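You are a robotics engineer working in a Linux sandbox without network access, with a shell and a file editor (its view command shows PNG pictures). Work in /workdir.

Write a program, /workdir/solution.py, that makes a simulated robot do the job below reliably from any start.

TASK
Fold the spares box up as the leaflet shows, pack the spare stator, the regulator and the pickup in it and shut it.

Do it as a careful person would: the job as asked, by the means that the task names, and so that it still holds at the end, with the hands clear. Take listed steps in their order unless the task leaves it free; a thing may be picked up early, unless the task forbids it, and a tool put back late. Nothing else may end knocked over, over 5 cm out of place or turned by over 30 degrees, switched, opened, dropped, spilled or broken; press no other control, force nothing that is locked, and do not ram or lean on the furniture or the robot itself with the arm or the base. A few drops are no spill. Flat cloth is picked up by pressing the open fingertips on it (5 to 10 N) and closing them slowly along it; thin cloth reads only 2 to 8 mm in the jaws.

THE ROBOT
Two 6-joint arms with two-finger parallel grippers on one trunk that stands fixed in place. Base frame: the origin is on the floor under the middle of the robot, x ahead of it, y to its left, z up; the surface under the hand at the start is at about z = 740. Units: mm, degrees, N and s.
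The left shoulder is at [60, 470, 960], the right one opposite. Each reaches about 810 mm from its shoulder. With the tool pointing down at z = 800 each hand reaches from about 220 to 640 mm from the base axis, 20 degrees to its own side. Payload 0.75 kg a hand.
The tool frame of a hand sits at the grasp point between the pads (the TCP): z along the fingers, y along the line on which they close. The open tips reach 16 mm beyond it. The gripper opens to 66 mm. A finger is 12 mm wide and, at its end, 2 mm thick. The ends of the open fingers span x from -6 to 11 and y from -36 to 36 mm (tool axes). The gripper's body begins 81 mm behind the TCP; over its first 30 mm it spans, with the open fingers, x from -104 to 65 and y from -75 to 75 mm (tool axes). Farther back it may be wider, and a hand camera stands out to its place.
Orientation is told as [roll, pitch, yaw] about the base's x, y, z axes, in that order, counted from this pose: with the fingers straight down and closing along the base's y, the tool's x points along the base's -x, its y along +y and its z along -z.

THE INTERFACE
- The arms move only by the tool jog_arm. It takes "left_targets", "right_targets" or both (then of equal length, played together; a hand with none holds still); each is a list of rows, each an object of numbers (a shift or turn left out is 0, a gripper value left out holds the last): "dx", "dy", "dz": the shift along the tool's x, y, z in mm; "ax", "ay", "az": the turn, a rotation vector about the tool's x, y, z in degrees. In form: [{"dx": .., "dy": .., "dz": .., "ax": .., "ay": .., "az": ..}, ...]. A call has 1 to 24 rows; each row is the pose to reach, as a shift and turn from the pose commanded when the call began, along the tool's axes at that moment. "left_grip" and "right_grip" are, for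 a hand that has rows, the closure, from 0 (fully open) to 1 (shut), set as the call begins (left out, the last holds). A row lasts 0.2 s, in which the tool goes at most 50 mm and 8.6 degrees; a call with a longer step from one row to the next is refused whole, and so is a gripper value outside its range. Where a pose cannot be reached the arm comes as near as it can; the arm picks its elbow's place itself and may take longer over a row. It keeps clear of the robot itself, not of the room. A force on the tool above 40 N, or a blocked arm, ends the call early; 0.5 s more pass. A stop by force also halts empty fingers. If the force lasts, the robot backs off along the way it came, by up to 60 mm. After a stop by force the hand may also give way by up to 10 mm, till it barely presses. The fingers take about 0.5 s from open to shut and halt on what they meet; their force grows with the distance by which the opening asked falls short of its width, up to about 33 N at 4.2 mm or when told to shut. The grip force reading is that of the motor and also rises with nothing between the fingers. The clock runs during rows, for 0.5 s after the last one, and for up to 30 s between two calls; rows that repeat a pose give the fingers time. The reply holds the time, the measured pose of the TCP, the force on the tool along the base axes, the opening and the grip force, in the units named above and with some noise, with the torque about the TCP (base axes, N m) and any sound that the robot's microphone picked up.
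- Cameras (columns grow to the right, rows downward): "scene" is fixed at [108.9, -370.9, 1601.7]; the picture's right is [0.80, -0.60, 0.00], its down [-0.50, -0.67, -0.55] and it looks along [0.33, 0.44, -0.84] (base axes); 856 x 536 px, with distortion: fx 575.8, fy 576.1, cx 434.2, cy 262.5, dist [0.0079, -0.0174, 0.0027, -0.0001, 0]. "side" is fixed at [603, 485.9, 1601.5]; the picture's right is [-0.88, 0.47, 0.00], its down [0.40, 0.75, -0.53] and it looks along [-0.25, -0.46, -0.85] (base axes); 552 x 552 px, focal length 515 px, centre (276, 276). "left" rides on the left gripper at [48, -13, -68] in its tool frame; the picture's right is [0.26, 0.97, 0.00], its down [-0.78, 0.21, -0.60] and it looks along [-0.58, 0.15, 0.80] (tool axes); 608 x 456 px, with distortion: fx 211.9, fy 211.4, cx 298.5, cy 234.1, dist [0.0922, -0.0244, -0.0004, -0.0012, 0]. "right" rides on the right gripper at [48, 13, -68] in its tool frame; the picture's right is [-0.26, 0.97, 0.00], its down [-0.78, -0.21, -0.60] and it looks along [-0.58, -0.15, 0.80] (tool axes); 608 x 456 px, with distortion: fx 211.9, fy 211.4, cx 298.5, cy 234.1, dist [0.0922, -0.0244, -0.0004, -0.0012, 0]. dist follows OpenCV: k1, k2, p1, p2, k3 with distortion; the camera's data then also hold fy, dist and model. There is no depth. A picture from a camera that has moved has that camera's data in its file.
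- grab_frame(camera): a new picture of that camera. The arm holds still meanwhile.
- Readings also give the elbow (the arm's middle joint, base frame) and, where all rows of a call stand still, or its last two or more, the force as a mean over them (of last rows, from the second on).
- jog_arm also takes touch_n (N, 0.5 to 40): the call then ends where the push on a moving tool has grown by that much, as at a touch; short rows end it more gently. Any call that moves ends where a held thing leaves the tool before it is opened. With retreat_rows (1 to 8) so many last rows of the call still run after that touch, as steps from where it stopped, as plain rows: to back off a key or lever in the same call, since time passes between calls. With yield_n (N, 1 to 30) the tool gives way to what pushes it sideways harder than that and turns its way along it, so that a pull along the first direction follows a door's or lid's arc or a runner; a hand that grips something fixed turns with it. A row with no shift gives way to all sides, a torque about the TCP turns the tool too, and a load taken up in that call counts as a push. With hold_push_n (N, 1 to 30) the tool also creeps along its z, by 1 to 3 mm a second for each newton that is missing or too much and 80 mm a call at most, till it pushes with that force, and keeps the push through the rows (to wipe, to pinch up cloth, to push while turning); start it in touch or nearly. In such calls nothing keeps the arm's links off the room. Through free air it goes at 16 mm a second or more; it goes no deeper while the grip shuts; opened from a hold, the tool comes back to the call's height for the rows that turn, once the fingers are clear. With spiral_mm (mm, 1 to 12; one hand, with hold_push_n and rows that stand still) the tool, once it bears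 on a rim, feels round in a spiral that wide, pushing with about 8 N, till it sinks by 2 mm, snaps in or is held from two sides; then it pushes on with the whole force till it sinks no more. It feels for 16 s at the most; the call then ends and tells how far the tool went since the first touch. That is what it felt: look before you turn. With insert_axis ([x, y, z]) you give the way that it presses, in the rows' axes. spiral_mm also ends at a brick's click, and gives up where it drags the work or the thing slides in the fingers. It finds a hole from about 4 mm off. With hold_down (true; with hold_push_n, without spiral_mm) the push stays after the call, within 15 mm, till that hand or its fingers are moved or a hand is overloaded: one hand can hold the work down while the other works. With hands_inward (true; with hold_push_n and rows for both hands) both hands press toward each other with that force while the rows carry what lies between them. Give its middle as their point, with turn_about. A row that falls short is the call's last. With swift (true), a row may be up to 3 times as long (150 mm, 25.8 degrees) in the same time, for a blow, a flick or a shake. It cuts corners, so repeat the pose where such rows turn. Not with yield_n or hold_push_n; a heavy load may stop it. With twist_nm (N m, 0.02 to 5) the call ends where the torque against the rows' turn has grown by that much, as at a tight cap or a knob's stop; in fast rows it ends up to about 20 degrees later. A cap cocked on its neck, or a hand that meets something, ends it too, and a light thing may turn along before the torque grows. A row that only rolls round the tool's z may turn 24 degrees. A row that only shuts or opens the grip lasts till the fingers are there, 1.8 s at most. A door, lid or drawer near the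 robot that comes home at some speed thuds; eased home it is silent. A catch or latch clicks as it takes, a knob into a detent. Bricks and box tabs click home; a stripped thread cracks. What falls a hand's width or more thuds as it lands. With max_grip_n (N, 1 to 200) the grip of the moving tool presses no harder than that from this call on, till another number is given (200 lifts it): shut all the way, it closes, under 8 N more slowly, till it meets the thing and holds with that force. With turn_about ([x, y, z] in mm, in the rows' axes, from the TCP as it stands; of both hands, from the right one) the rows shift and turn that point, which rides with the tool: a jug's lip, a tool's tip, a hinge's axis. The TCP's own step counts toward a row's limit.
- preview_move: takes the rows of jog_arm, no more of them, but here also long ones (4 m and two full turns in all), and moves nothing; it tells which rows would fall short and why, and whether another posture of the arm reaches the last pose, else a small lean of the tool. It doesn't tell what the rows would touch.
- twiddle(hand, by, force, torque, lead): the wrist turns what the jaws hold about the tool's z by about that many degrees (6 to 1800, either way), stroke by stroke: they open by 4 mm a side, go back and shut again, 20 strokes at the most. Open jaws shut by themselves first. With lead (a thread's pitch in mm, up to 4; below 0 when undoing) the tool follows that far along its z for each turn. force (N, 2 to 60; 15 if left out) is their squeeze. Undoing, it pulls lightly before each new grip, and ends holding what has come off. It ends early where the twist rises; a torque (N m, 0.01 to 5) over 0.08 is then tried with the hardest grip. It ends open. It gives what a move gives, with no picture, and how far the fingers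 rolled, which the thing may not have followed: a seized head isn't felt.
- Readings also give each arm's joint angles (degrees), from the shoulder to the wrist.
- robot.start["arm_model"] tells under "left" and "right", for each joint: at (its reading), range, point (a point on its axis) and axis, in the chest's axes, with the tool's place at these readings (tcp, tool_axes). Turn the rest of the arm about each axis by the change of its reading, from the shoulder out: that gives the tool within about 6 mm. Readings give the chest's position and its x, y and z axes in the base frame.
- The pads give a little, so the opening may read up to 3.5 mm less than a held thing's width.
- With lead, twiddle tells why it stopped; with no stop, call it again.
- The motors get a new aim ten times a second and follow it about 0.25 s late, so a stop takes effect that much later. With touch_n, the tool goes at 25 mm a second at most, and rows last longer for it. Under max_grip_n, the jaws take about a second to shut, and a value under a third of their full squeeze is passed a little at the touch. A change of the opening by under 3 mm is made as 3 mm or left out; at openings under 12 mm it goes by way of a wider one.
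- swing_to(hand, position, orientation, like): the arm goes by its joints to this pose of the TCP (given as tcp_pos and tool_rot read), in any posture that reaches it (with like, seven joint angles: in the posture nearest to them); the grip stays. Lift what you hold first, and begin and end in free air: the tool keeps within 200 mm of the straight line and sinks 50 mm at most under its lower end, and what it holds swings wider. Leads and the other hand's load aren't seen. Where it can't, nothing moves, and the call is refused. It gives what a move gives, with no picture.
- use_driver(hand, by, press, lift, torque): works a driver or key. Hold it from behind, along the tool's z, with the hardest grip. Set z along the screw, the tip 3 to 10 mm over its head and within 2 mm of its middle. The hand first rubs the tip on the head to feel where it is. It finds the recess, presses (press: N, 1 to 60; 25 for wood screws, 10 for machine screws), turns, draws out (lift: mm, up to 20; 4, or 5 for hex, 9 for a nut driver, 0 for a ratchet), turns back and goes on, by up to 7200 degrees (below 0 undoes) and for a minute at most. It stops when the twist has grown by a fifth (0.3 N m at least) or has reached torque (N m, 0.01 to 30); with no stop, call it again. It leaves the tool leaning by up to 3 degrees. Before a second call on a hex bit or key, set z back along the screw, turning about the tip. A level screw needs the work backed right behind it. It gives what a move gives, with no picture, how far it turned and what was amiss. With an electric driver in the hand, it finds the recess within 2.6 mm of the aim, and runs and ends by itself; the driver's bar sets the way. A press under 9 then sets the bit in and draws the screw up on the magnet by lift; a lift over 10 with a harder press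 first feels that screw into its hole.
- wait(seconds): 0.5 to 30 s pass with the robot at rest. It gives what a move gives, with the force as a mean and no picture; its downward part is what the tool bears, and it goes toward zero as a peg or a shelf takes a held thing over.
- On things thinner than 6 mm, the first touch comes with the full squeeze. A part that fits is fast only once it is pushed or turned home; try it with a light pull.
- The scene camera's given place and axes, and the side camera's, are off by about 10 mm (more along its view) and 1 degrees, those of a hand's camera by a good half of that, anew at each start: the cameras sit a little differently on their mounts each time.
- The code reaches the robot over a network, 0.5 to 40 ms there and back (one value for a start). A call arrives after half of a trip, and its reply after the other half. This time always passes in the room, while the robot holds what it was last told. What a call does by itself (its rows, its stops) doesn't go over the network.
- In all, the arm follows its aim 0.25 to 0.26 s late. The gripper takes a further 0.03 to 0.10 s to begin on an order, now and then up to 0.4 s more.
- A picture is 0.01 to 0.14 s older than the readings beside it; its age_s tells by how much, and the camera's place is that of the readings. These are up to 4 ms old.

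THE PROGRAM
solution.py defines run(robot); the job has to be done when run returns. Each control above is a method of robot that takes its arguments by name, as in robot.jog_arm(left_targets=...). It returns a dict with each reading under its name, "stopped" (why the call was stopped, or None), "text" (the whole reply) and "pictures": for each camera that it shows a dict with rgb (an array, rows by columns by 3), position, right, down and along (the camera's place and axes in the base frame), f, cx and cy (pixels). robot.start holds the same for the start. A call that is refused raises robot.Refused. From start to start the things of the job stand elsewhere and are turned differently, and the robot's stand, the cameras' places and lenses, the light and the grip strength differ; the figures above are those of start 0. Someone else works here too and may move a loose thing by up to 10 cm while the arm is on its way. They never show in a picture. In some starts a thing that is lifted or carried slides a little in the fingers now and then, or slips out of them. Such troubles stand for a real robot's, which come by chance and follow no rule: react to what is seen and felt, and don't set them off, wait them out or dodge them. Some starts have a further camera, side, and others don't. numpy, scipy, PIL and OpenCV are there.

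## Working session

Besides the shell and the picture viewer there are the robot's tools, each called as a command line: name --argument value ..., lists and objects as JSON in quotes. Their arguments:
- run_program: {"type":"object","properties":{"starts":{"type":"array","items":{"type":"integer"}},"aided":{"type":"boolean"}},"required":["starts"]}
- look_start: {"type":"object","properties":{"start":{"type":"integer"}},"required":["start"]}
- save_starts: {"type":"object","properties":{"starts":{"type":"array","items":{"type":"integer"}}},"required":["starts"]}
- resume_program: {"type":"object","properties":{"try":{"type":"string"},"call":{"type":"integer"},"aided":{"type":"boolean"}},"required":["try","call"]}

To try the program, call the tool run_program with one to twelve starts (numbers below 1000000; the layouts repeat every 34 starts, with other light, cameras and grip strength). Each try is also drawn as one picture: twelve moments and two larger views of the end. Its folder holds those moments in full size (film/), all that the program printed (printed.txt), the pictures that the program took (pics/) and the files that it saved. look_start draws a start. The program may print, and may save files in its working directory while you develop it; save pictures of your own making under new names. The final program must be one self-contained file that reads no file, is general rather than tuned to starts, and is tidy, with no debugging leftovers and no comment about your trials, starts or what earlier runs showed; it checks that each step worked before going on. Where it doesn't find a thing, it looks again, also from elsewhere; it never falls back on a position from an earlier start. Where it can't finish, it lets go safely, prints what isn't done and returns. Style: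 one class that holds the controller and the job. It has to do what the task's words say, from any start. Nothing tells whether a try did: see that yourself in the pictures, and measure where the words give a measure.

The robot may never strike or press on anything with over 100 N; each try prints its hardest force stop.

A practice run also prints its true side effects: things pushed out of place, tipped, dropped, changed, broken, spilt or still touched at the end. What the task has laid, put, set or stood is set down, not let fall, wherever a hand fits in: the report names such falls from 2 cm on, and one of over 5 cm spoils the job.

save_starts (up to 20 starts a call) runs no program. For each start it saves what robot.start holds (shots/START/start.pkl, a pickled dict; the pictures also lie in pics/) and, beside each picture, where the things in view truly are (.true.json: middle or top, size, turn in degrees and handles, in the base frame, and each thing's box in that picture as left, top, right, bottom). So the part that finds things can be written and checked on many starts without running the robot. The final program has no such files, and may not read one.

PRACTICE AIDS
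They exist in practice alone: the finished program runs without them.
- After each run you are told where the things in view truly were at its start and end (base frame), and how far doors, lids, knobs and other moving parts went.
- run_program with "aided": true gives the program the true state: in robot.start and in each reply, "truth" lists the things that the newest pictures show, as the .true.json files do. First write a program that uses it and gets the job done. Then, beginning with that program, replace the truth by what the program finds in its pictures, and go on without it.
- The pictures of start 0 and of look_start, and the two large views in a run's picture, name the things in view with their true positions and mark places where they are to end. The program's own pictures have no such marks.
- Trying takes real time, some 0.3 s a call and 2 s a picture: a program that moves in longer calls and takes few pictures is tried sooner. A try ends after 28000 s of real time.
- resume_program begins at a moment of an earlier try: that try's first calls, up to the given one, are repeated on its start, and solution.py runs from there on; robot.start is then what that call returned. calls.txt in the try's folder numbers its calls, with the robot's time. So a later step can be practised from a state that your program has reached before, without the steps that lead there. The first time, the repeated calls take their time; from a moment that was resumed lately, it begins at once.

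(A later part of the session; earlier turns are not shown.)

resume_program --try "runs/017_start5" --call 68 --aided true

```text
start 5: the program ran to its end; ended at 286 s after 153 calls; force stops 0; side effects: kit box inner is still touched; picture: runs/018_start5/film.png
truly, at the start (base frame, mm): spares box middle [319.0, 71.0, 741.0], turned 8.0 degrees; spare stator middle [540.0, -284.0, 753.0], turned 108.0 degrees; spares box inside top [318.0, 73.0, 743.0], turned 8.0 degrees; regulator middle [420.0, -217.0, 751.0], turned -24.0 degrees; pickup middle [379.0, -342.0, 750.0], turned 74.0 degrees; spares box inner wall middle [340.0, -87.0, 741.0], turned to -0.0 degrees (shut 90.0, open 0.0); spares box front wall middle [332.0, -31.0, 741.0], turned to -0.0 degrees (shut 90.0, open 0.0); spares box wall top middle [336.0, -59.0, 741.0], turned to -0.0 degrees (shut 90.0, open 0.0); spares box left front ear middle [211.0, -47.0, 741.0], turned to -0.0 degrees (shut 90.0, open 0.0); spares box left side middle [198.0, 55.0, 741.0], turned to -0.0 degrees (shut 90.0, open 0.0); spares box back wall middle [305.0, 172.0, 741.0], turned to -0.0 degrees (shut 90.0, open 0.0); spares box right front ear middle [453.0, -15.0, 741.0], turned to -0.0 degrees (shut 90.0, open 0.0); spares box right side middle [440.0, 87.0, 741.0], turned to 0.0 degrees (shut 90.0, open 0.0); spares box left back ear middle [184.0, 156.0, 741.0], turned to 0.0 degrees (shut 90.0, open 0.0); spares box right back ear middle [426.0, 188.0, 741.0], turned to 0.0 degrees (shut 90.0, open 0.0); spares box lid middle [292.0, 268.0, 741.0], turned to 0.0 degrees (shut 90.0, open 0.0)
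truly, at the end (base frame, mm): spares box middle [370.0, 72.0, 742.0], turned -7.0 degrees; spare stator middle [540.0, -284.0, 753.0], turned 108.0 degrees; spares box inside top [370.0, 74.0, 743.0], turned -7.0 degrees; regulator middle [420.0, -217.0, 751.0], turned -24.0 degrees; pickup middle [379.0, -342.0, 750.0], turned 74.0 degrees; spares box inner wall middle [349.0, -86.0, 741.0], turned to 0.1 degrees (shut 90.0, open 0.0); spares box wall top middle [353.0, -58.0, 741.0], turned to 0.1 degrees (shut 90.0, open 0.0); spares box front wall middle [357.0, -29.0, 742.0], turned to -0.2 degrees (shut 90.0, open 0.0); spares box right front ear middle [462.0, -43.0, 765.0], turned to 0.0 degrees (shut 90.0, open 0.0); spares box back wall middle [383.0, 174.0, 741.0], turned to 0.1 degrees (shut 90.0, open 0.0); spares box left back ear middle [262.0, 189.0, 742.0], turned to 0.2 degrees (shut 90.0, open 0.0); spares box left side middle [248.0, 88.0, 742.0], turned to 0.1 degrees (shut 90.0, open 0.0); spares box right back ear middle [459.0, 136.0, 776.0], turned to 88.3 degrees (shut 90.0, open 0.0); spares box lid middle [395.0, 270.0, 741.0], turned to -0.0 degrees (shut 90.0, open 0.0); spares box left lid wing middle [285.0, 287.0, 742.0], turned to 0.1 degrees (shut 90.0, open 0.0); spares box right side middle [475.0, 59.0, 765.0], turned to 67.0 degrees (shut 90.0, open 0.0)
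truly, parts that move: spares box inner wall turns from 90 (shut) to 0 (open) degrees: -0 at the start, -0 to 1.3 on the way, 0.1 at the end; spares box front wall turns from 90 (shut) to 0 (open) degrees: -0 at the start, -1.3 to 0.2 on the way, -0.2 at the end; spares box wall top turns from 90 (shut) to 0 (open) degrees: -0 at the start, -0.1 to 0.9 on the way, 0.1 at the end; spares box left front ear turns from 90 (shut) to 0 (open) degrees: -0 at the start, -0 to 0.2 on the way, 0.1 at the end; spares box left side turns from 90 (shut) to 0 (open) degrees: -0 at the start, -0 to 0.2 on the way, 0.1 at the end; spares box back wall turns from 90 (shut) to 0 (open) degrees: -0 at the start, -1 to 0.1 on the way, 0.1 at the end; spares box right front ear turns from 90 (shut) to 0 (open) degrees: -0 at the start, -0 to -0 on the way, 0 at the end; spares box right side turns from 90 (shut) to 0 (open) degrees: 0 at the start, 0 to 125.8 on the way, 67 at the end
 -1.1 -0.5] left tip [ 68.1 -38.1  34.8] miss [ 2.9 -5.5  7.2] F [ 5.1 -4.4 -1.5] w 0.0
T 143  box [365.0, 75.0, 742.0] -6.0 0 side+=66
H 144 155 [-1.8 -1.  -0.7] left tip [ 81.9 -31.3  32.4] miss [ 1.  -4.1  8.4] F [-5.9  5.   0. ] w 0.0
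T 145  box [365.0, 75.0, 742.0] -6.0 0 side+=66
L 152 411 0.49 [368.9  73.1  -6.5] [365.0, 75.0] -6.0 front ear+=90.0/0.0 side+=65.9/66.0
H 161 gripped left tip [112.3 114.3  35.8] miss [-0.3  0.7 -0.1] F [-1.5  2.3  4.2] w 5.1
H 162 90 [-0.2 -0.3  0.6] left tip [57.2 71.5 42.1] miss [1.5 1.7 1.1] F [-4.4  2.5 -0.5] w 1.9
T 163  box [367.0, 73.0, 744.0] -7.0 1 side+=89 back ear+=89 front=-1 inner=1 back=-1
H 164 135 [ 0.  -0.3  0. ] left tip [69.3 41.7 41.4] miss [1.6 1.9 0.5] F [-4.5  2.7  0.1] w 1.9
T 165  box [366.0, 73.0, 743.0] -6.0 0 side+=89 back ear+=135 front=-1 inner=1 back=-1
H 166 170 [-0.4 -0.6  1.3] left tip [89.4 30.  39.1] miss [3.6 1.9 0.4] F [-7.5  3.9  1.8] w 2.9
T 167  box [367.0, 73.0, 742.0] -7.0 0 side+=87 back ear+=164
L 174 489 0.55 [371.3  71.3  -7.4] [368.0, 73.0] -7.0 back ear+=88.5/88.4 side+=66.8/67.2
L 185 518 0.6 [371.7  71.9  -7.6] [368.0, 74.0] -7.0 
H 191 gripped left tip [-116.1 -114.2   32.8] miss [-0.7 -0.8  0.2] F [-0.4 -1.7 -2.2] w 0.0
H 192 90 [ 0.3 -0.1  0.4] left tip [-58.9 -74.2  45.6] miss [-0.   1.1 -2.4] F [ 3.2 -4.7 -2.3] w 0.0
T 193  box [370.0, 72.0, 742.0] -7.0 0 side+=67 back ear+=88
H 194 135 [ 0.7 -0.1  0.4] left tip [-71.7 -45.6  44.4] miss [ 0.5  2.  -2.5] F [ 3.5 -3.4 -1.2] w 0.0
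T 195  box [370.0, 72.0, 742.0] -7.0 0 side+=67 back ear+=88
H 196 155 [ 0.6 -0.2  0.1] left tip [-83.5 -37.7  43.5] miss [ 0.5  2.3 -2.8] F [ 3.1 -4.  -1.5] w 0.0
T 197  box [370.0, 72.0, 742.0] -7.0 0 side+=67 back ear+=88
L 204 552 0.53 [372.9  70.8  -8. ] [370.0, 72.0] -7.0 front ear-=90.0/0.1 side-=83.4/0.1
H 208 gripped left tip [-101.8  115.8   37.6] miss [ 0.9 -0.9  1.1] F [-0.5 -0.2  0.4] w 0.0
H 209 90 [ 0.2  0.  -0.1] left tip [-58.7  73.6  41.1] miss [-0.3 -0.4  2.1] F [-1.6  1.5  0.6] w 0.0
T 210  box [370.0, 72.0, 742.0] -7.0 0 side+=67 back ear+=88
H 211 135 [ 0.1  0.4 -0.1] left tip [-69.3  42.9  39.6] miss [-1.8  0.8  2.2] F [-0.8  0.4  0.7] w 0.0
T 212  box [370.0, 72.0, 742.0] -7.0 0 side+=67? back ear+=88
H 213 170 [-0.1  0.3  0. ] left tip [-91.1  33.1  37.7] miss [-2.  -1.1  1.8] F [ 3.1 -2.5 -1.8] w 0.0
T 214  box [370.0, 72.0, 742.0] -7.0 0 side+=67 back ear+=88
L 221 641 0.59 [372.8  70.7  -8. ] [370.0, 72.0] -7.0 back ear-=90.0/0.2 side-=72.0/0.1
CK ears 221 286.0
```

```bash
cd /workdir && d=$(ls -d runs/* | tail -1); head -c -1900 $d/printed.txt
```

```text
L 77 752 0.86 [388.4  81.4   2.6] [384.0, 84.0] 3.0 
H 78 bear right tip [ -2.2 -61.3   4.8] miss [2.3 5.1 0.5] F [ 7.4  9.6 23.4] w 65.0
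H 85 edge left tip [-147.5   40.5    1.1] miss [-0.5  0.5 -0.5] F [-15.4   2.1  10.7] w 66.1
H 86 top left tip [-114.8   52.    30.1] miss [-21.9 -12.2   3.1] F [-0.4  0.  -2.9] w 65.9
T 87  box [393.0, 74.0, 741.0] -3.0 0 side+=66
table 1.082083252946859
L 93 821 0.81 [396.8  72.2  -3.4] [393.0, 74.0] -3.0 side-=-0.5/0.0
H 96 under left tip [-147.2   42.     2.5] miss [-0.8 -1.9 -0.6] F [-8.3  4.3  2.9] w 65.9
H 97 70 left tip [-108.6   41.9   33.3] miss [-5.  -2.3  0.8] F [-2.6  2.6  0.9] w 65.9
T 98  box [393.0, 73.0, 741.0] -4.0 0 side+=66
H 99 95 [-0.1  0.6  1.4] left tip [-87.6  43.9  36. ] miss [-8.  -4.4 -0.8] F [-1.5  2.   1.2] w 65.9
T 100  box [393.0, 73.0, 741.0] -4.0 0 side+=66
H 101 117 [ 0.8 -0.3 -0.3] left tip [-76.6  44.4  32.4] miss [-6.7 -4.9  0.3] F [-3.7  1.8  1.5] w 65.9
T 102  box [393.0, 73.0, 741.0] -4.0 0 side+=66
H 103 139 [0.1 0.2 0.3] left tip [-69.9  44.4  23.6] miss [-3.  -4.9  2. ] F [-2.2  2.7  1.3] w 65.9
T 104  box [393.0, 73.0, 741.0] -4.0 0 side+=66
H 105 160 [0.  0.2 0.8] left tip [-66.3  43.6  12.1] miss [ 0.2 -4.1  3.8] F [-1.9  1.4  0.3] w 65.9
T 106  box [393.0, 73.0, 741.0] -4.0 0 side+=66
L 112 613 0.73 [397.2  71.2  -4. ] [393.0, 73.0] -4.0 side-=56.5/0.1
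CK side- 112 140.6
L 121 586 0.68 [370.2  75.6  -6.4] [367.0, 77.0] -6.0 
L 133 585 0.67 [369.   73.8  -6.4] [365.0, 75.0] -6.0 
   # 137 ['left hand out of reach, approached as far as the arm can: row 1 (row 1: joint 2 at its end (1 is at the shoulder); short by 9.0 mm and 1.0 degrees)']
H 138 gripped left tip [ 62.7 -67.1  16. ] miss [-0.1 -1.2  1.6] F [ 0.9 -0.1  0.5] w 0.0
   # 139 ['left hand out of reach, approached as far as the arm can: row 1 (row 1: joint 2 at its end (1 is at the shoulder); short by 5.0 mm and 1.0 degrees)']
H 139 90 [ 0. -0.  0.] left tip [ 60.3 -64.6   8. ] miss [-0.1 -0.3  0.4] F [ 2.6 -2.5  0.3] w 0.0
T 140  box [365.0, 75.0, 742.0] -6.0 0 side+=66
H 142 135 [-2.  -1.1 -0.5] left tip [ 68.1 -38.1  34.8] miss [ 2.9 -5.5  7.2] F [ 5.1 -4.4 -1.5] w 0.0
T 143  box [365.0, 75.0, 742.0] -6.0 0 side+=66
H 144 155 [-1.8 -1.  -0.7] left tip [ 81.9 -31.3  32.4] miss [ 1.  -4.1  8.4] F [-5.9  5.   0. ] w 0.0
T 145  box [365.0, 75.0, 742.0] -6.0 0 side+=66
L 152 411 0.49 [368.9  73.1  -6.5] [365.0, 75.0] -6.0 front ear+=90.0/0.0 side+=65.9/66.0
H 161 gripped left tip [112.3 114.3  35.8] miss [-0.3  0.7 -0.1] F [-1.5  2.3  4.2] w 5.1
H 162 90 [-0.2 -0.3  0.6] left tip [57.2 71.5 42.1] miss [1.5 1.7 1.1] F [-4.4  2.5 -0.5] w 1.9
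T 163  box [367.0, 73.0, 744.0] -7.0 
```

```bash
cd /workdir && ls dev runs && wc -l dev/*.py && cat dev/a_head.py dev/b_motion.py
```

```text
dev:
a_head.py
b_motion.py
c_vision.py
d_fold.py
e1.py
e2.py
e3.py
e4.py
e5.py
exp_cal.py
x_dev.py

runs:
003_start0
004_start27
004_start31
004_start5
005_start5
006_start27
006_start31
007_start5
008_start5
009_start5
010_start5
011_start5
012_start5
013_start5
014_start5
015_start5
016_start33
017_start5
018_start5
  138 dev/a_head.py
  165 dev/b_motion.py
  286 dev/c_vision.py
  159 dev/d_fold.py
   23 dev/e1.py
   26 dev/e2.py
   18 dev/e3.py
   16 dev/e4.py
   20 dev/e5.py
   29 dev/exp_cal.py
   64 dev/x_dev.py
  944 total
"""Folds the spares box from its flat blank, packs the three spares and shuts it.

Units are mm, degrees and N. The box frame has its origin on the table under the middle of the
floor, u across the blank, v along it toward the lid, and z up.
"""
import cv2
import numpy as np
from scipy.ndimage import map_coordinates
from scipy.spatial.transform import Rotation


class SparesBoxJob:
    HANDS = ("left", "right")
    TABLE = 740.0
    CARD = 3.0
    TIP = 16.0
    DOWN = np.diag([-1.0, 1.0, -1.0])
    JOINTS = [0, 1, 3, 4, 5, 6]

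    # Panels of the blank: parent, a point on the crease, the crease's axis, convex outline.
    PANELS = {
        "floor": (None, None, None, [(-96.5, -76.6), (96.5, -76.6), (96.5, 76.8), (-96.5, 76.8)]),
        "front": ("floor", (0, -76.6), (-1, 0), [(-96, -127.5), (96, -127.5), (96, -76.6), (-96, -76.6)]),
        "top": ("front", (0, -127.5), (-1, 0), [(-93, -134.4), (93, -134.4), (93, -127.5), (-93, -127.5)]),
        "inner": ("top", (0, -134.4), (-1, 0), [(-91, -183.2), (91, -183.2), (93, -134.4), (-93, -134.4)]),
        "back": ("floor", (0, 76.8), (1, 0), [(-96, 76.8), (96, 76.8), (96, 127.7), (-96, 127.7)]),
        "lid": ("back", (0, 127.7), (1, 0), [(-91.8, 127.7), (91.8, 127.7), (91.8, 271.1), (-91.8, 271.1)]),
        "flap": ("lid", (0, 271.1), (1, 0), [(-87, 271.1), (87, 271.1), (76, 313.3), (-76, 313.3)]),
    }
    for s, mark in ((1, "+"), (-1, "-")):
        for name, parent, point, axis, outline in (
                ("side", "floor", (96.5, 0), (0, -s), [(96.5, -73.2), (147.7, -73.2), (147.7, 73.2), (96.5, 73.2)]),
                ("front ear", "side" + mark, (0, -73.2), (-1, 0),
                 [(99.5, -132), (136, -132), (145.6, -113), (145.6, -73.2), (99.5, -73.2)]),
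                ("back ear", "side" + mark, (0, 73.2), (1, 0),
                 [(99.5, 73.2), (145.6, 73.2), (145.6, 113), (136, 132), (99.5, 132)]),
                ("wing", "lid", (91.8, 0), (0, -s),
                 [(91.8, 135), (103, 139), (114, 148), (125, 163), (135, 181), (135, 248.5), (91.8, 264.5)])):
            PANELS[name + mark] = (parent, (s * point[0], point[1]), axis, (np.array(outline) * (s, 1))[::s])
    del s, mark, name, parent, point, axis, outline
    CREASES = list(PANELS)[1:]

    class Unfinished(Exception):
        """A step that could not be done."""

    def __init__(self, robot):
        self.robot = robot
        self.reading = dict(robot.start)
        self.arm = robot.start["arm_model"]
        self.links = {h: self.measure_links(h) for h in self.HANDS}
        self.mount = {h: self.camera_mount(h, robot.start["pictures"][h]) for h in self.HANDS}
        self.fixed_cameras = [c for c in robot.start["pictures"] if c not in self.HANDS]
        self.setup_model()
        self.setup_motion()

    # ------------------------------------------------------------------ geometry

    @staticmethod
    def turn(vector):
        """Rotation matrix of a rotation vector in degrees."""
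        x, y, z = np.radians(np.asarray(vector, float))
        return cv2.Rodrigues(np.array([x, y, z]))[0]

    @staticmethod
    def turn_of(matrix):
        return Rotation.from_matrix(matrix).as_rotvec(degrees=True)

    @classmethod
    def tool(cls, yaw, tilt=0.0, toward=0.0):
        """Tool axes: fingers down, turned by yaw, then tilted so that they point toward an azimuth."""
        a = np.radians(toward)
        return cls.turn([tilt * np.sin(a), -tilt * np.cos(a), 0]) @ cls.turn([0, 0, yaw]) @ cls.DOWN

    def forward(self, hand, q):
        """TCP, tool axes, joint axes and joint places for the six joint angles q."""
        model = self.arm[hand]
        rot, shift, axes, points = np.eye(3), np.array([0.0, 0.0, 960.0]), [], []
        for angle, j in zip(q, self.JOINTS):
            axis, point = np.array(model["axis"][j]), np.array(model["point"][j])
            axes.append(rot @ axis)
            points.append(rot @ point + shift)
            step = self.turn(axis / np.linalg.norm(axis) * (angle - model["at"][j]))
            shift = shift + rot @ (point - step @ point)
            rot = rot @ step
        return rot @ model["tcp"] + shift, rot @ np.array(model["tool_axes"]).T, np.array(axes), np.array(points)

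    def jacobian(self, hand, q):
        p, R, axes, points = self.forward(hand, q)
        return p, R, np.vstack([np.radians(np.cross(axes, p - points).T), axes.T])

    def measure_links(self, hand):
        """The shoulder's place, the links' lengths and the arm's axes with all joints at zero."""
        tcp, axes, joint_axes, points = self.forward(hand, np.zeros(6))
        upper, fore = points[2] - points[1], points[4] - points[2]
        return {"shoulder": points[1], "upper": np.linalg.norm(upper), "fore": np.linalg.norm(fore),
                "hand": np.linalg.norm(tcp - points[4]), "axes": axes,
                "signs": np.round(joint_axes[np.arange(6), [2, 1, 1, 2, 1, 2]]),
                "lean": np.degrees([np.arctan2(upper[0], upper[2]), np.arctan2(fore[0], fore[2])]),
                "limits": np.array(self.arm[hand]["range"])[self.JOINTS]}

    def inverse(self, hand, pose, near=None):
        """Joint angles for a pose, and the room in degrees that the tightest joint has left."""
        links = self.links[hand]
        wrist = pose[0] - links["hand"] * pose[1][:, 2] - links["shoulder"]
        a, b, span = links["upper"], links["fore"], np.linalg.norm(wrist)
        reach = min(span, a + b - 0.01)
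        azimuth = np.degrees(np.arctan2(wrist[1], wrist[0]))
        upper = np.degrees(np.arccos(wrist[2] / span) - np.arccos((a * a + reach * reach - b * b) / (2 * a * reach)))
        bend = np.degrees(np.arccos((reach * reach - a * a - b * b) / (2 * a * b)))
        shoulder, pitch = upper - links["lean"][0], upper + bend - links["lean"][1]
        rest = (self.turn([0, 0, azimuth]) @ self.turn([0, pitch, 0])).T @ pose[1] @ links["axes"].T
        flex = np.degrees(np.arccos(np.clip(rest[2, 2], -1, 1)))
        roll, spin = np.degrees([np.arctan2(rest[1, 2], rest[0, 2]), np.arctan2(rest[2, 1], -rest[2, 0])])
        options = [(np.array([azimuth, shoulder, pitch - shoulder, roll + flip, flex * (1 - flip / 90), spin + flip])
                    * links["signs"] + 180) % 360 - 180 for flip in (0, 180)]
        if near is None:
            q = min(options, key=lambda q: abs(q[3]) + 100 * (q[4] < 0))
        else:
            q = min((near + (q - near + 180) % 360 - 180 for q in options), key=lambda q: np.abs(q - near).sum())
        return q, min(np.min(q - links["limits"][:, 0]), np.min(links["limits"][:, 1] - q), (a + b - 8 - span) / 2)

    def joints(self, hand):
        return np.array(self.reading[hand + "_joint angles"])[self.JOINTS]

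    def read_pose(self, hand):
        rot = Rotation.from_euler("xyz", self.reading[hand + "_tool_rot"], degrees=True).as_matrix()
        return np.array(self.reading[hand + "_tcp_pos"], float), rot @ self.DOWN

    def corrected(self, hand, pose, q, offsets):
        """The pose to which the joints' offsets carry a pose that is read at the angles q."""
        p0, R0 = self.forward(hand, q)[:2]
        p1, R1 = self.forward(hand, q + offsets)[:2]
        return pose[0] + p1 - p0, R1 @ R0.T @ pose[1]

    def pose(self, hand):
        """Where the TCP truly is."""
        return self.corrected(hand, self.read_pose(hand), self.joints(hand), self.state[self.slot[hand]][:6])

    # ------------------------------------------------------------------ motion

    STIFFNESS = np.radians([60.0, 200.0, 190.0, 15.0, 60.0, 10.0])  # N m a degree

    def setup_motion(self):
        """Each joint trails its command by a sag, and by a play against the way that it last went."""
        self.command = {h: self.read_pose(h) for h in self.HANDS}
        self.aim = {h: self.joints(h) for h in self.HANDS}
        self.way = {h: np.zeros(6) for h in self.HANDS}
        self.push = {h: np.zeros(3) for h in self.HANDS}
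        self.trail = {h: np.zeros((6, 2)) for h in self.HANDS}
        self.trail_cov = {h: np.tile(np.diag([0.3, 0.1]) ** 2, (6, 1, 1)) for h in self.HANDS}

    def between(self, a, b, share):
        return a[0] + share * (b[0] - a[0]), self.turn(share * self.turn_of(b[1] @ a[1].T)) @ a[1]

    def gap(self, a, b):
        """Shift and turn from pose a to pose b."""
        return np.r_[b[0] - a[0], self.turn_of(b[1] @ a[1].T)]

    def note(self, reply):
        self.reading.update(reply)
        return reply

    def offsets(self, hand):
        return self.state[self.slot[hand][:6]]

    def aimed(self, hand):
        """The true pose at which the hand was last aimed."""
        return self.forward(hand, self.aim[hand] + self.offsets(hand))[:2]

    def lead(self, hand, q, way, push):
        """By how much the command has to lie ahead of the angles q to get there and push."""
        p, _, J = self.jacobian(hand, q)
        out = np.linalg.norm((p - self.links[hand]["shoulder"])[:2]) / 500
        sag = np.array([0, 0.25 - 0.6 * out ** 2, 0, 0, 0, 0]) + self.trail[hand][:, 0]
        play = np.array([0.35, 0.3 + 0.5 * out ** 2, 0.42, 0.1, 0.12, 0.3]) + self.trail[hand][:, 1]
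        return sag + np.maximum(play, 0) * way + np.degrees(J[:3].T) @ push / 1000 / self.STIFFNESS

    def send(self, rows, **options):
        """Plays rows of poses, as the readings would show them. Returns False if they were cut short."""
        targets = {}
        for hand, poses in rows.items():
            p0, R0 = self.command[hand]
            steps = [np.r_[R0.T @ (p - p0), self.turn_of(R0.T @ R)].tolist() for p, R in poses]
            targets[hand + "_targets"] = [dict(zip(("dx", "dy", "dz", "ax", "ay", "az"), s)) for s in steps]
        reply = self.note(self.robot.jog_arm(**targets, **options))
        done = not reply["stopped"] and "short" not in reply["text"]
        for hand, poses in rows.items():
            self.command[hand] = poses[-1] if done else self.read_pose(hand)
            if not done:
                self.aim[hand], self.way[hand], self.push[hand] = self.joints(hand), np.zeros(6), np.zeros(3)
                self.trail_cov[hand][:, 0, 0] += 0.5
        return done

    def drive(self, courses, push=None, free=False, rest=0, **options):
        """Leads the joints through rows of angles. With free, what they miss by is taken as friction."""
        rows = {}
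        for hand, course in courses.items():
            force = np.asarray((push or {}).get(hand, np.zeros(3)), float)
            forces = force if force.ndim == 2 else [force] * len(course)
            rows[hand] = []
            for q, force in zip(course, forces):
                step = q - self.aim[hand]
                self.way[hand] = np.clip(self.way[hand] + step / 0.04, -1, 1)
                self.trail_cov[hand][:, 0, 0] += 0.001 * np.abs(step[:3]).sum()
                self.aim[hand], self.push[hand] = q, force
                rows[hand].append(self.forward(hand, q + self.lead(hand, q, self.way[hand], force))[:2])
        rows = self.subdivide({h: self.command[h] for h in rows}, rows, 49, 8.4)
        rows = {hand: poses + poses[-1:] * rest for hand, poses in rows.items()}
        for first in range(0, len(next(iter(rows.values()))), 24):
            if not self.send({hand: poses[first:first + 24] for hand, poses in rows.items()}, **options):
                return False
        for hand in courses if free else ():
            for j, miss in enumerate(self.joint_miss(hand)):
                H, P = np.array([1, self.way[hand][j]]), self.trail_cov[hand][j] + np.diag([0.06, 0.02]) ** 2
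                gain = P @ H / (H @ P @ H + 0.05 ** 2)
                self.trail[hand][j] = np.clip(self.trail[hand][j] + gain * miss, (-2, -0.4), (2, 0.4))
                self.trail_cov[hand][j] = P - np.outer(gain, H @ P)
        return True

    def joint_miss(self, hand):
        return self.aim[hand] - self.joints(hand)

    def subdivide(self, starts, paths, step, turn):
        """Cuts paths of equal length into rows of at most step mm and turn degrees."""
        rows = {hand: [] for hand in paths}
        for k in range(len(next(iter(paths.values())))):
            ends = {h: (path[k - 1] if k else starts[h], path[k]) for h, path in paths.items()}
            gaps = [self.gap(*pair) for pair in ends.values()]
            count = max(max(np.linalg.norm(g[:3]) / step, np.linalg.norm(g[3:]) / turn, 0.1) for g in gaps)
            count = int(np.ceil(count))
            for hand, pair in ends.items():
                rows[hand] += [self.between(*pair, (i + 1) / count) for i in range(count)]
        return rows

    def move(self, paths, step=8.0, **options):
        """Moves hands along straight lines through true poses, step mm a row."""
        courses = {}
        for hand, poses in self.subdivide({h: self.aimed(h) for h in paths}, paths, step, 5).items():
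            q, courses[hand] = self.aim[hand] + self.offsets(hand), []
            for pose in poses:
                q = self.inverse(hand, pose, q)[0]
                courses[hand].append(q - self.offsets(hand))
        return self.drive(courses, **options)

    def travel(self, targets, **options):
        """Moves hands through free air by their joints, easing in at the end."""
        ends = {h: self.inverse(h, pose)[0] - self.offsets(h) for h, pose in targets.items()}
        count = int(max(np.max(np.abs(ends[h] - self.aim[h]) / (3, 3, 4, 7, 6, 7.5)) for h in ends)) + 1
        shares = np.r_[np.arange(1, count), count - 0.4, count - 0.1, count] / count
        courses = {h: [self.aim[h] + s * (q - self.aim[h]) for s in shares] for h, q in ends.items()}
        return self.drive(courses, free=True, **options)

    def miss(self, hand):
        """From where the fingertips are to where they were aimed."""
        (p0, R0), (p1, R1) = self.pose(hand), self.aimed(hand)
        return p1 - p0 + self.TIP * (R1[:, 2] - R0[:, 2])

    def effort(self, hand):
        """The force with which the hand pushes, from how far its joints are held off their aim."""
        give = np.degrees(self.jacobian(hand, self.aim[hand])[2][:3].T) / 1000 / self.STIFFNESS[:, None]
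        return self.push[hand] + np.linalg.lstsq(give, self.joint_miss(hand), rcond=None)[0]

    def settle(self, *hands, within=1.0):
        """Corrects the command until hands in free air are where they were aimed."""
        for _ in range(6):
            hands = [h for h in hands if np.linalg.norm(self.miss(h)) > within]
            if not hands:
                return True
            for hand in hands:
                miss = self.joint_miss(hand)
                self.way[hand] = np.where(np.abs(miss) > (0.07, 0.07, 0.1, 0.3, 0.2, 0.6), np.sign(miss), self.way[hand])
            self.drive({h: [self.aim[h]] for h in hands}, free=True)
        return False

    def synchronise(self, hand):
        """Tells the arm its pose in absolute terms, so that its command is exactly known."""
        p, R = self.read_pose(hand)
        orientation = Rotation.from_matrix(R @ self.DOWN).as_euler("xyz", degrees=True)
        self.note(self.robot.swing_to(hand=hand, position=p.tolist(), orientation=orientation.tolist(),
                                      like=list(self.reading[hand + "_joint angles"])))
        self.command[hand], self.aim[hand] = (p, R), self.joints(hand)

    def grip(self, hand, width, **options):
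        closure = {hand + "_grip": float(np.clip(1 - width / 66.0, 0, 1))}
        self.send({hand: [self.command[hand]]}, **closure, **options)

    def level_frame(self):
        return self.box_frame()[0], self.turn([0, 0, self.state[self.slot["box"][5]]])

    def at(self, point, R, side=0.0):
        """The TCP pose that puts the fingertip at y = side on a point, both given in the box frame."""
        origin, axes = self.level_frame()
        return origin + axes @ (np.asarray(point, float) - R @ (3, side, self.TIP)), axes @ R

    def tip(self, hand, side=0.0):
        """Where the fingertip at y = side is in the box frame."""
        (p, R), (origin, axes) = self.pose(hand), self.level_frame()
        return axes.T @ (p + R @ (3, side, self.TIP) - origin)

    def force(self, vector):
        """A force given in the box frame, along the base's axes."""
        return np.asarray(vector, float) @ self.level_frame()[1].T
```

```bash
cd /workdir && cat dev/c_vision.py
```

```text
    # ------------------------------------------------------------------ model and pictures

    def setup_model(self):
        """The estimated state: each arm's and camera's errors, the box's pose and its creases."""
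        spreads = {h: [1.2, 1.2, 1.2, 2.5, 2.5, 2.5, 6, 6, 6, 0.5, 0.5, 0.5] for h in self.HANDS}
        spreads.update({c: [12, 12, 12, 0.9, 0.9, 0.9] for c in self.fixed_cameras})
        spreads["box"] = [30, 30, 0.05, 0.02, 0.02, 8]
        spreads["creases"] = [0.05] * len(self.CREASES)
        ends = np.cumsum([len(s) for s in spreads.values()])
        self.slot = {k: np.arange(e - len(s), e) for (k, s), e in zip(spreads.items(), ends)}
        self.slot.update(zip(self.CREASES, self.slot["creases"]))
        self.state = np.zeros(ends[-1])
        self.cov = np.diag(np.concatenate(list(spreads.values())) ** 2)
        self.state[self.slot["box"][2]] = self.TABLE
        self.faces, marks = {}, []
        for index, (name, panel) in enumerate(self.PANELS.items()):
            corners = np.array(panel[3], float)
            faces = [(0, 0, 1, self.CARD), (0, 0, -1, 0)]
            for a, b in zip(corners, np.roll(corners, -1, 0)):
                length = np.linalg.norm(b - a)
                t = (b - a) / length
                faces.append((t[1], -t[0], 0, t[1] * a[0] - t[0] * a[1]))
                if length > 9:
                    for s in np.linspace(3, length - 3, max(2, int(length / 5))):
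                        marks += [(index, *(a + t * s), z, *t, 0) for z in (0, self.CARD)]
            self.faces[name] = np.array(faces, float)
        self.marks = np.array(marks)

    def box_frame(self, state=None):
        box = (self.state if state is None else state)[self.slot["box"]]
        return box[:3].copy(), self.turn([0, 0, box[5]]) @ self.turn([box[3], box[4], 0])

    def panel_frames(self, state=None):
        """For each panel the shift and turn from the flat blank's coordinates to the base frame."""
        state = self.state if state is None else state
        frames = {"floor": self.box_frame(state)}
        for name in self.CREASES:
            parent, point, axis, _ = self.PANELS[name]
            p, R = frames[parent]
            fold = self.turn(np.r_[axis, 0] * state[self.slot[name]])
            point = np.r_[point, self.CARD / 2]
            frames[name] = p + R @ (point - fold @ point), R @ fold
        return frames

    def place_marks(self, marks, state):
        frames = list(self.panel_frames(state).values())
        index = marks[:, 0].astype(int)
        p, R = np.array([f[0] for f in frames])[index], np.array([f[1] for f in frames])[index]
        return p + np.einsum("nij,nj->ni", R, marks[:, 1:4]), np.einsum("nij,nj->ni", R, marks[:, 4:7])

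    def camera_mount(self, hand, picture):
        R = self.read_pose(hand)[1]
        axes = np.array([picture["right"], picture["down"], picture["along"]]).T
        return np.array([47.5, -12.7 if hand == "left" else 12.7, -68.0]), R.T @ axes

    def prepare(self, camera, picture):
        """Adds to a picture the arm's posture and the channels in which the card stands out."""
        view = dict(picture, camera=camera)
        view["axes"] = np.array([picture["right"], picture["down"], picture["along"]], float).T
        if camera in self.HANDS:
            view["q"] = self.joints(camera)
        rgb = cv2.GaussianBlur(picture["rgb"].astype(np.float32), (0, 0), 0.7)
        light, spread = rgb.mean(2), np.ptp(rgb, axis=2) / (rgb.mean(2) + 1)
        pale = (spread < 0.25) & (light < 250)
        white = np.median(rgb[pale & (light >= np.percentile(light[pale], 80))], axis=0)
        view["colour"] = rgb = rgb / np.maximum(white, 0.8 * np.percentile(light, 98) * white / white.mean())
        view["light"] = rgb.mean(2)
        view["warm"] = (rgb[..., 0] - rgb[..., 2]) / (rgb.sum(2) + 0.12)
        return view

    def grab(self, camera):
        return self.prepare(camera, self.robot.grab_frame(camera=camera)["pictures"][camera])

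    def camera_pose(self, view, state=None, jitter=np.zeros(6)):
        """Where the camera of a view truly was."""
        errors = (self.state if state is None else state)[self.slot[view["camera"]]]
        if view["camera"] not in self.HANDS:
            return view["position"] + errors[:3], self.turn(errors[3:]) @ view["axes"]
        shift, axes = self.mount[view["camera"]]
        R = view["axes"] @ axes.T
        p, R = self.corrected(view["camera"], (view["position"] - R @ shift, R), view["q"], errors[:6])
        R = self.turn(jitter[3:]) @ R
        return p + jitter[:3] + R @ (shift + errors[6:9]), R @ self.turn(errors[9:]) @ axes

    @staticmethod
    def project(view, eye, points):
        c = (points - eye[0]) @ eye[1]
        depth = np.maximum(c[..., 2], 1e-3)
        x, y = c[..., 0] / depth, c[..., 1] / depth
        k1, k2, p1, p2, k3 = view.get("dist", np.zeros(5))
        r = np.minimum(x * x + y * y, 3.5)
        g = 1 + r * (k1 + r * (k2 + r * k3))
        return np.stack([view["f"] * (x * g + 2 * p1 * x * y + p2 * (r + 2 * x * x)) + view["cx"] - 0.5,
                         view.get("fy", view["f"]) * (y * g + p1 * (r + 2 * y * y) + 2 * p2 * x * y)
                         + view["cy"] - 0.5], -1)

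    @staticmethod
    def rays(view, eye, pixels):
        K = np.array([[view["f"], 0, view["cx"] - 0.5], [0, view.get("fy", view["f"]), view["cy"] - 0.5], [0, 0, 1]])
        flat = cv2.undistortPoints(np.asarray(pixels, float).reshape(-1, 1, 2), K,
                                   np.asarray(view.get("dist", np.zeros(5)), float))[:, 0]
        return np.c_[flat, np.ones(len(flat))] @ eye[1].T

    @staticmethod
    def sample(image, pixels, outside=0.0):
        return map_coordinates(image, [pixels[..., 1], pixels[..., 0]], order=1, cval=outside)

    def cast(self, frames, origin, rays):
        """What each ray meets first: 1 for plain card, -1 for its blue outside, 0 for nothing; and how far off."""
        label, nearest = np.zeros(len(rays)), np.full(len(rays), np.inf)
        for name, (p, R) in frames.items():
            faces = self.faces[name]
            normals = faces[:, :3] @ R.T
            slope = rays @ normals.T + 1e-12
            t = (faces[:, 3] - normals @ (origin - p)) / slope
            entry = np.where(slope < 0, t, -np.inf)
            near = entry.max(1)
            hit = (near < np.where(slope > 0, t, np.inf).min(1)) & (near > 0) & (near < nearest)
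            nearest[hit] = near[hit]
            label[hit] = np.where(entry[hit].argmax(1) == 1, -1, 1)
        return label, nearest

    def find_edges(self, view, state, jitter, reach):
        """Matches the model's visible colour edges to the picture, searching up to reach mm to both sides."""
        eye = self.camera_pose(view, state, jitter)
        points, tangents = self.place_marks(self.marks, state)
        pixel = self.project(view, eye, points)
        depth = (points - eye[0]) @ eye[1][:, 2]
        along = self.project(view, eye, points + tangents) - pixel
        size = np.linalg.norm(along, axis=1) + 1e-9
        keep = (depth > 25) & np.all((pixel > 4) & (pixel < np.array(view["warm"].shape[::-1]) - 5), 1)
        keep &= size * depth / view["f"] > 0.15
        index = np.flatnonzero(keep)
        pixel, depth = pixel[index], depth[index]
        normal = along[index, ::-1] * (1, -1) / size[index, None]
        if not len(index):
            return index, pixel, normal, depth, 0
        probes = pixel[:, None] + normal[:, None] * np.array([-3, -0.3, 0.3, 3])[:, None]
        label, far = self.cast(self.panel_frames(state), eye[0], self.rays(view, eye, probes))
        label, far = label.reshape(-1, 4), far.reshape(-1, 4)
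        keep = (label[:, 0] == label[:, 1]) & (label[:, 2] == label[:, 3]) & (label[:, 1] != label[:, 2])
        keep &= far[:, 1:3].min(1) > depth - 4
        index, pixel, normal, depth, label = index[keep], pixel[keep], normal[keep], depth[keep], label[keep]
        if not len(index):
            return index, pixel, normal, depth, 0
        limit = np.clip(reach * view["f"] / depth, 2.5, 45)[:, None]
        steps = np.arange(-np.ceil(limit.max()) - 3, np.ceil(limit.max()) + 3.1, 0.5)
        line = pixel[:, None] + normal[:, None] * steps[:, None]
        warm, light = self.sample(view["warm"], line), self.sample(view["light"], line)
        plausible = {1: (warm > 0.07) & (light > 0.1), 0: (np.abs(warm) < 0.08) & (light > 0.42), -1: warm < -0.09}
        before, after = (sum((label[:, k] == key)[:, None] & mask for key, mask in plausible.items()) for k in (1, 2))
        rise = (warm[:, 8:-4] + warm[:, 10:-2] - warm[:, 2:-10] - warm[:, 4:-8]) / 2
        steps = steps[6:-6]
        score = rise * np.sign(label[:, 2] - label[:, 1])[:, None]
        gated = score * before[:, :-12] * after[:, 12:] * (np.abs(steps) <= limit) * (1 - 0.4 * np.abs(steps) / limit)
        best = gated.argmax(1)
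        peak = score[np.arange(len(best)), best][:, None]
        weight = np.clip(score - 0.6 * peak, 0, None) * (np.abs(np.arange(len(steps)) - best[:, None]) < 6)
        shift = (weight * steps).sum(1) / (weight.sum(1) + 1e-9)
        found = gated.max(1) > 0.025
        open_to_view = (light[:, len(light[0]) // 2 - 6] > 0.25) | (light[:, len(light[0]) // 2 + 6] > 0.25) | found
        return (index[found], (pixel + normal * shift[:, None])[found], normal[found], depth[found],
                int(open_to_view.sum()))

    def fit(self, views, reaches=(12, 8, 5, 3, 2, 1.5), guess=None):
        """Refines the state on the views. Returns it with its covariance and the edges that agree."""
        n = len(self.state)
        jitters = np.tile([0.7, 0.7, 0.7, 0.25, 0.25, 0.25], len(views))
        prior = np.zeros((n + len(jitters),) * 2)
        prior[:n, :n] = np.linalg.inv(self.cov)
        prior[n:, n:] = np.diag(jitters ** -2.0)
        mean = np.r_[self.state, 0 * jitters]
        x = np.r_[self.state if guess is None else guess, 0 * jitters]
        for reach in reaches:
            terms = []
            for k, view in enumerate(views):
                own = np.arange(n + 6 * k, n + 6 * k + 6)
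                index, target, normal, depth, seen = self.find_edges(view, x[:n], x[own], reach)
                terms.append((view, own, self.marks[index], target, normal, depth, seen))
            agree = np.zeros(len(self.PANELS))
            for repeat in range(2):
                info, pull = prior.copy(), prior @ (mean - x)
                for view, own, marks, target, normal, depth, _ in terms:
                    if len(marks) < 6:
                        continue
                    eye, points = self.camera_pose(view, x[:n], x[own]), self.place_marks(marks, x[:n])[0]
                    miss = np.sum((self.project(view, eye, points) - target) * normal, 1)
                    J = np.zeros((len(miss), len(x)))
                    for j in np.r_[self.slot[view["camera"]], own, self.slot["box"], self.slot["creases"]]:
                        y = x.copy()
                        y[j] += 0.05
                        if self.slot["box"][0] <= j < n:
                            moved = self.project(view, eye, self.place_marks(marks, y[:n])[0])
                        else:
                            moved = self.project(view, self.camera_pose(view, y[:n], y[own]), points)
                        J[:, j] = (np.sum((moved - target) * normal, 1) - miss) / 0.05
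                    pixels_per_mm = view["f"] / depth
                    scale = np.maximum(0.7, 0.3 * reach * pixels_per_mm)
                    weight = 1 / (1 + (miss / scale) ** 2) ** 2 / (1.0 + pixels_per_mm ** 2)
                    info += J.T @ (J * weight[:, None])
                    pull -= J.T @ (weight * miss)
                    if repeat:
                        np.add.at(agree, marks[np.abs(miss) < np.maximum(1, pixels_per_mm), 0].astype(int), 1)
                x = x + np.linalg.solve(info, pull)
        return {"state": x[:n], "cov": np.linalg.inv(info)[:n, :n], "agree": dict(zip(self.PANELS, agree)),
                "count": agree.sum(), "share": agree.sum() / max(1, sum(t[-1] for t in terms))}

    def accept(self, result):
        self.state, self.cov = result["state"], result["cov"]

    def loosen(self, slots, spreads):
        """Forgets what was known about some of the state, down to the given spreads."""
        slots = np.atleast_1d(slots)
        self.cov[slots, :] = self.cov[:, slots] = 0
        self.cov[slots, slots] = np.square(spreads)

    def table_map(self, view, xs, ys, height=0.0):
        """Pixels of a grid of points over the table."""
        points = np.stack(np.broadcast_arrays(xs[None], ys[:, None], self.TABLE + height), -1)
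        return self.project(view, self.camera_pose(view), points)

    def search_blank(self, views):
        """Finds the flat blank anywhere on the table by its outline."""
        xs, ys = np.arange(-200, 1000, 5.0), np.arange(-750, 900, 5.0)
        votes = np.zeros((len(ys), len(xs)), np.float32)
        for view in views:
            pixels = self.table_map(view, xs, ys)
            warm, light = self.sample(view["warm"], pixels), self.sample(view["light"], pixels)
            votes += 1.0 * ((warm > 0.1) & (light > 0.2)) - 1.0 * ((warm < 0.06) & (light > 0.5))
        best = (-np.inf,)
        for yaw in np.arange(-180, 180, 3.0):
            shape = np.zeros((151, 151), np.uint8)
            for panel in self.PANELS.values():
                corners = np.array(panel[3]) @ self.turn([0, 0, yaw])[:2, :2].T / 5 + 75
                cv2.fillConvexPoly(shape, np.round(corners * 16).astype(np.int32), 1, shift=4)
            template = 2.0 * shape - cv2.dilate(shape, np.ones((11, 11), np.uint8))
            _, score, _, (i, j) = cv2.minMaxLoc(cv2.matchTemplate(votes, template.astype(np.float32), cv2.TM_CCORR))
            best = max(best, (score, xs[i + 75], ys[j + 75], yaw))
        self.state[self.slot["box"][[0, 1, 5]]] = best[1:]
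        self.loosen(self.slot["box"][[0, 1, 5]], [30, 30, 8])

    def fingertip_pixels(self, view):
        """The corners of the two open fingertips nearest to the camera, in its picture."""
        hand = view["camera"]
        dark = cv2.morphologyEx((view["light"] < 0.3).astype(np.uint8), cv2.MORPH_OPEN, np.ones((2, 2), np.uint8))
        labels = cv2.connectedComponents(dark)[1]
        found = []
        for side in (-1, 1):
            tip, behind = self.project(view, self.mount[hand], np.array([[6, 33 * side, 16.0], [6, 46 * side, -12]]))
            x, y = behind.astype(int)
            patch = labels[y - 10:y + 25, x - 15:x + 15]
            if not patch.any():
                return None
            pixels = np.argwhere(labels == np.bincount(patch[patch > 0]).argmax())[:, ::-1]
            pixels = pixels[np.linalg.norm(pixels - tip, axis=1) < 70]
            if len(pixels) < 100:
                return None
            outward = (tip - behind) / np.linalg.norm(tip - behind) + (0, -0.9)
            found.append(pixels[np.argsort(pixels @ outward)[-2:]].mean(0))
        return np.array(found)

    def calibrate_mount(self, view):
        """Sets the camera's place on the hand from the open fingertips that it shows."""
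        hand, pixels = view["camera"], self.fingertip_pixels(view)
        if pixels is None:
            return False
        half = self.reading[hand + "_width"] / 2 + 1
        tips = np.array([[7.5, -half, self.TIP], [7.5, half, self.TIP]])
        slots, (shift, axes) = self.slot[hand][6:], self.mount[hand]

        def predict(errors):
            return self.project(view, (shift + errors[:3], self.turn(errors[3:]) @ axes), tips).ravel()

        state = self.state
        for _ in range(4):
            J = np.zeros((4, len(state)))
            J[:, slots] = np.array([predict(state[slots] + d) - predict(state[slots]) for d in np.eye(6) * 0.1]).T * 10
            miss = pixels.ravel() - predict(state[slots]) + J @ (state - self.state)
            spread = J @ self.cov @ J.T + np.eye(4)
            gain = self.cov @ J.T @ np.linalg.inv(spread)
            state = self.state + gain @ miss
        if miss @ np.linalg.solve(spread, miss) > 30:
            return False
        self.state, self.cov = state, self.cov - gain @ J @ self.cov
        return True
```

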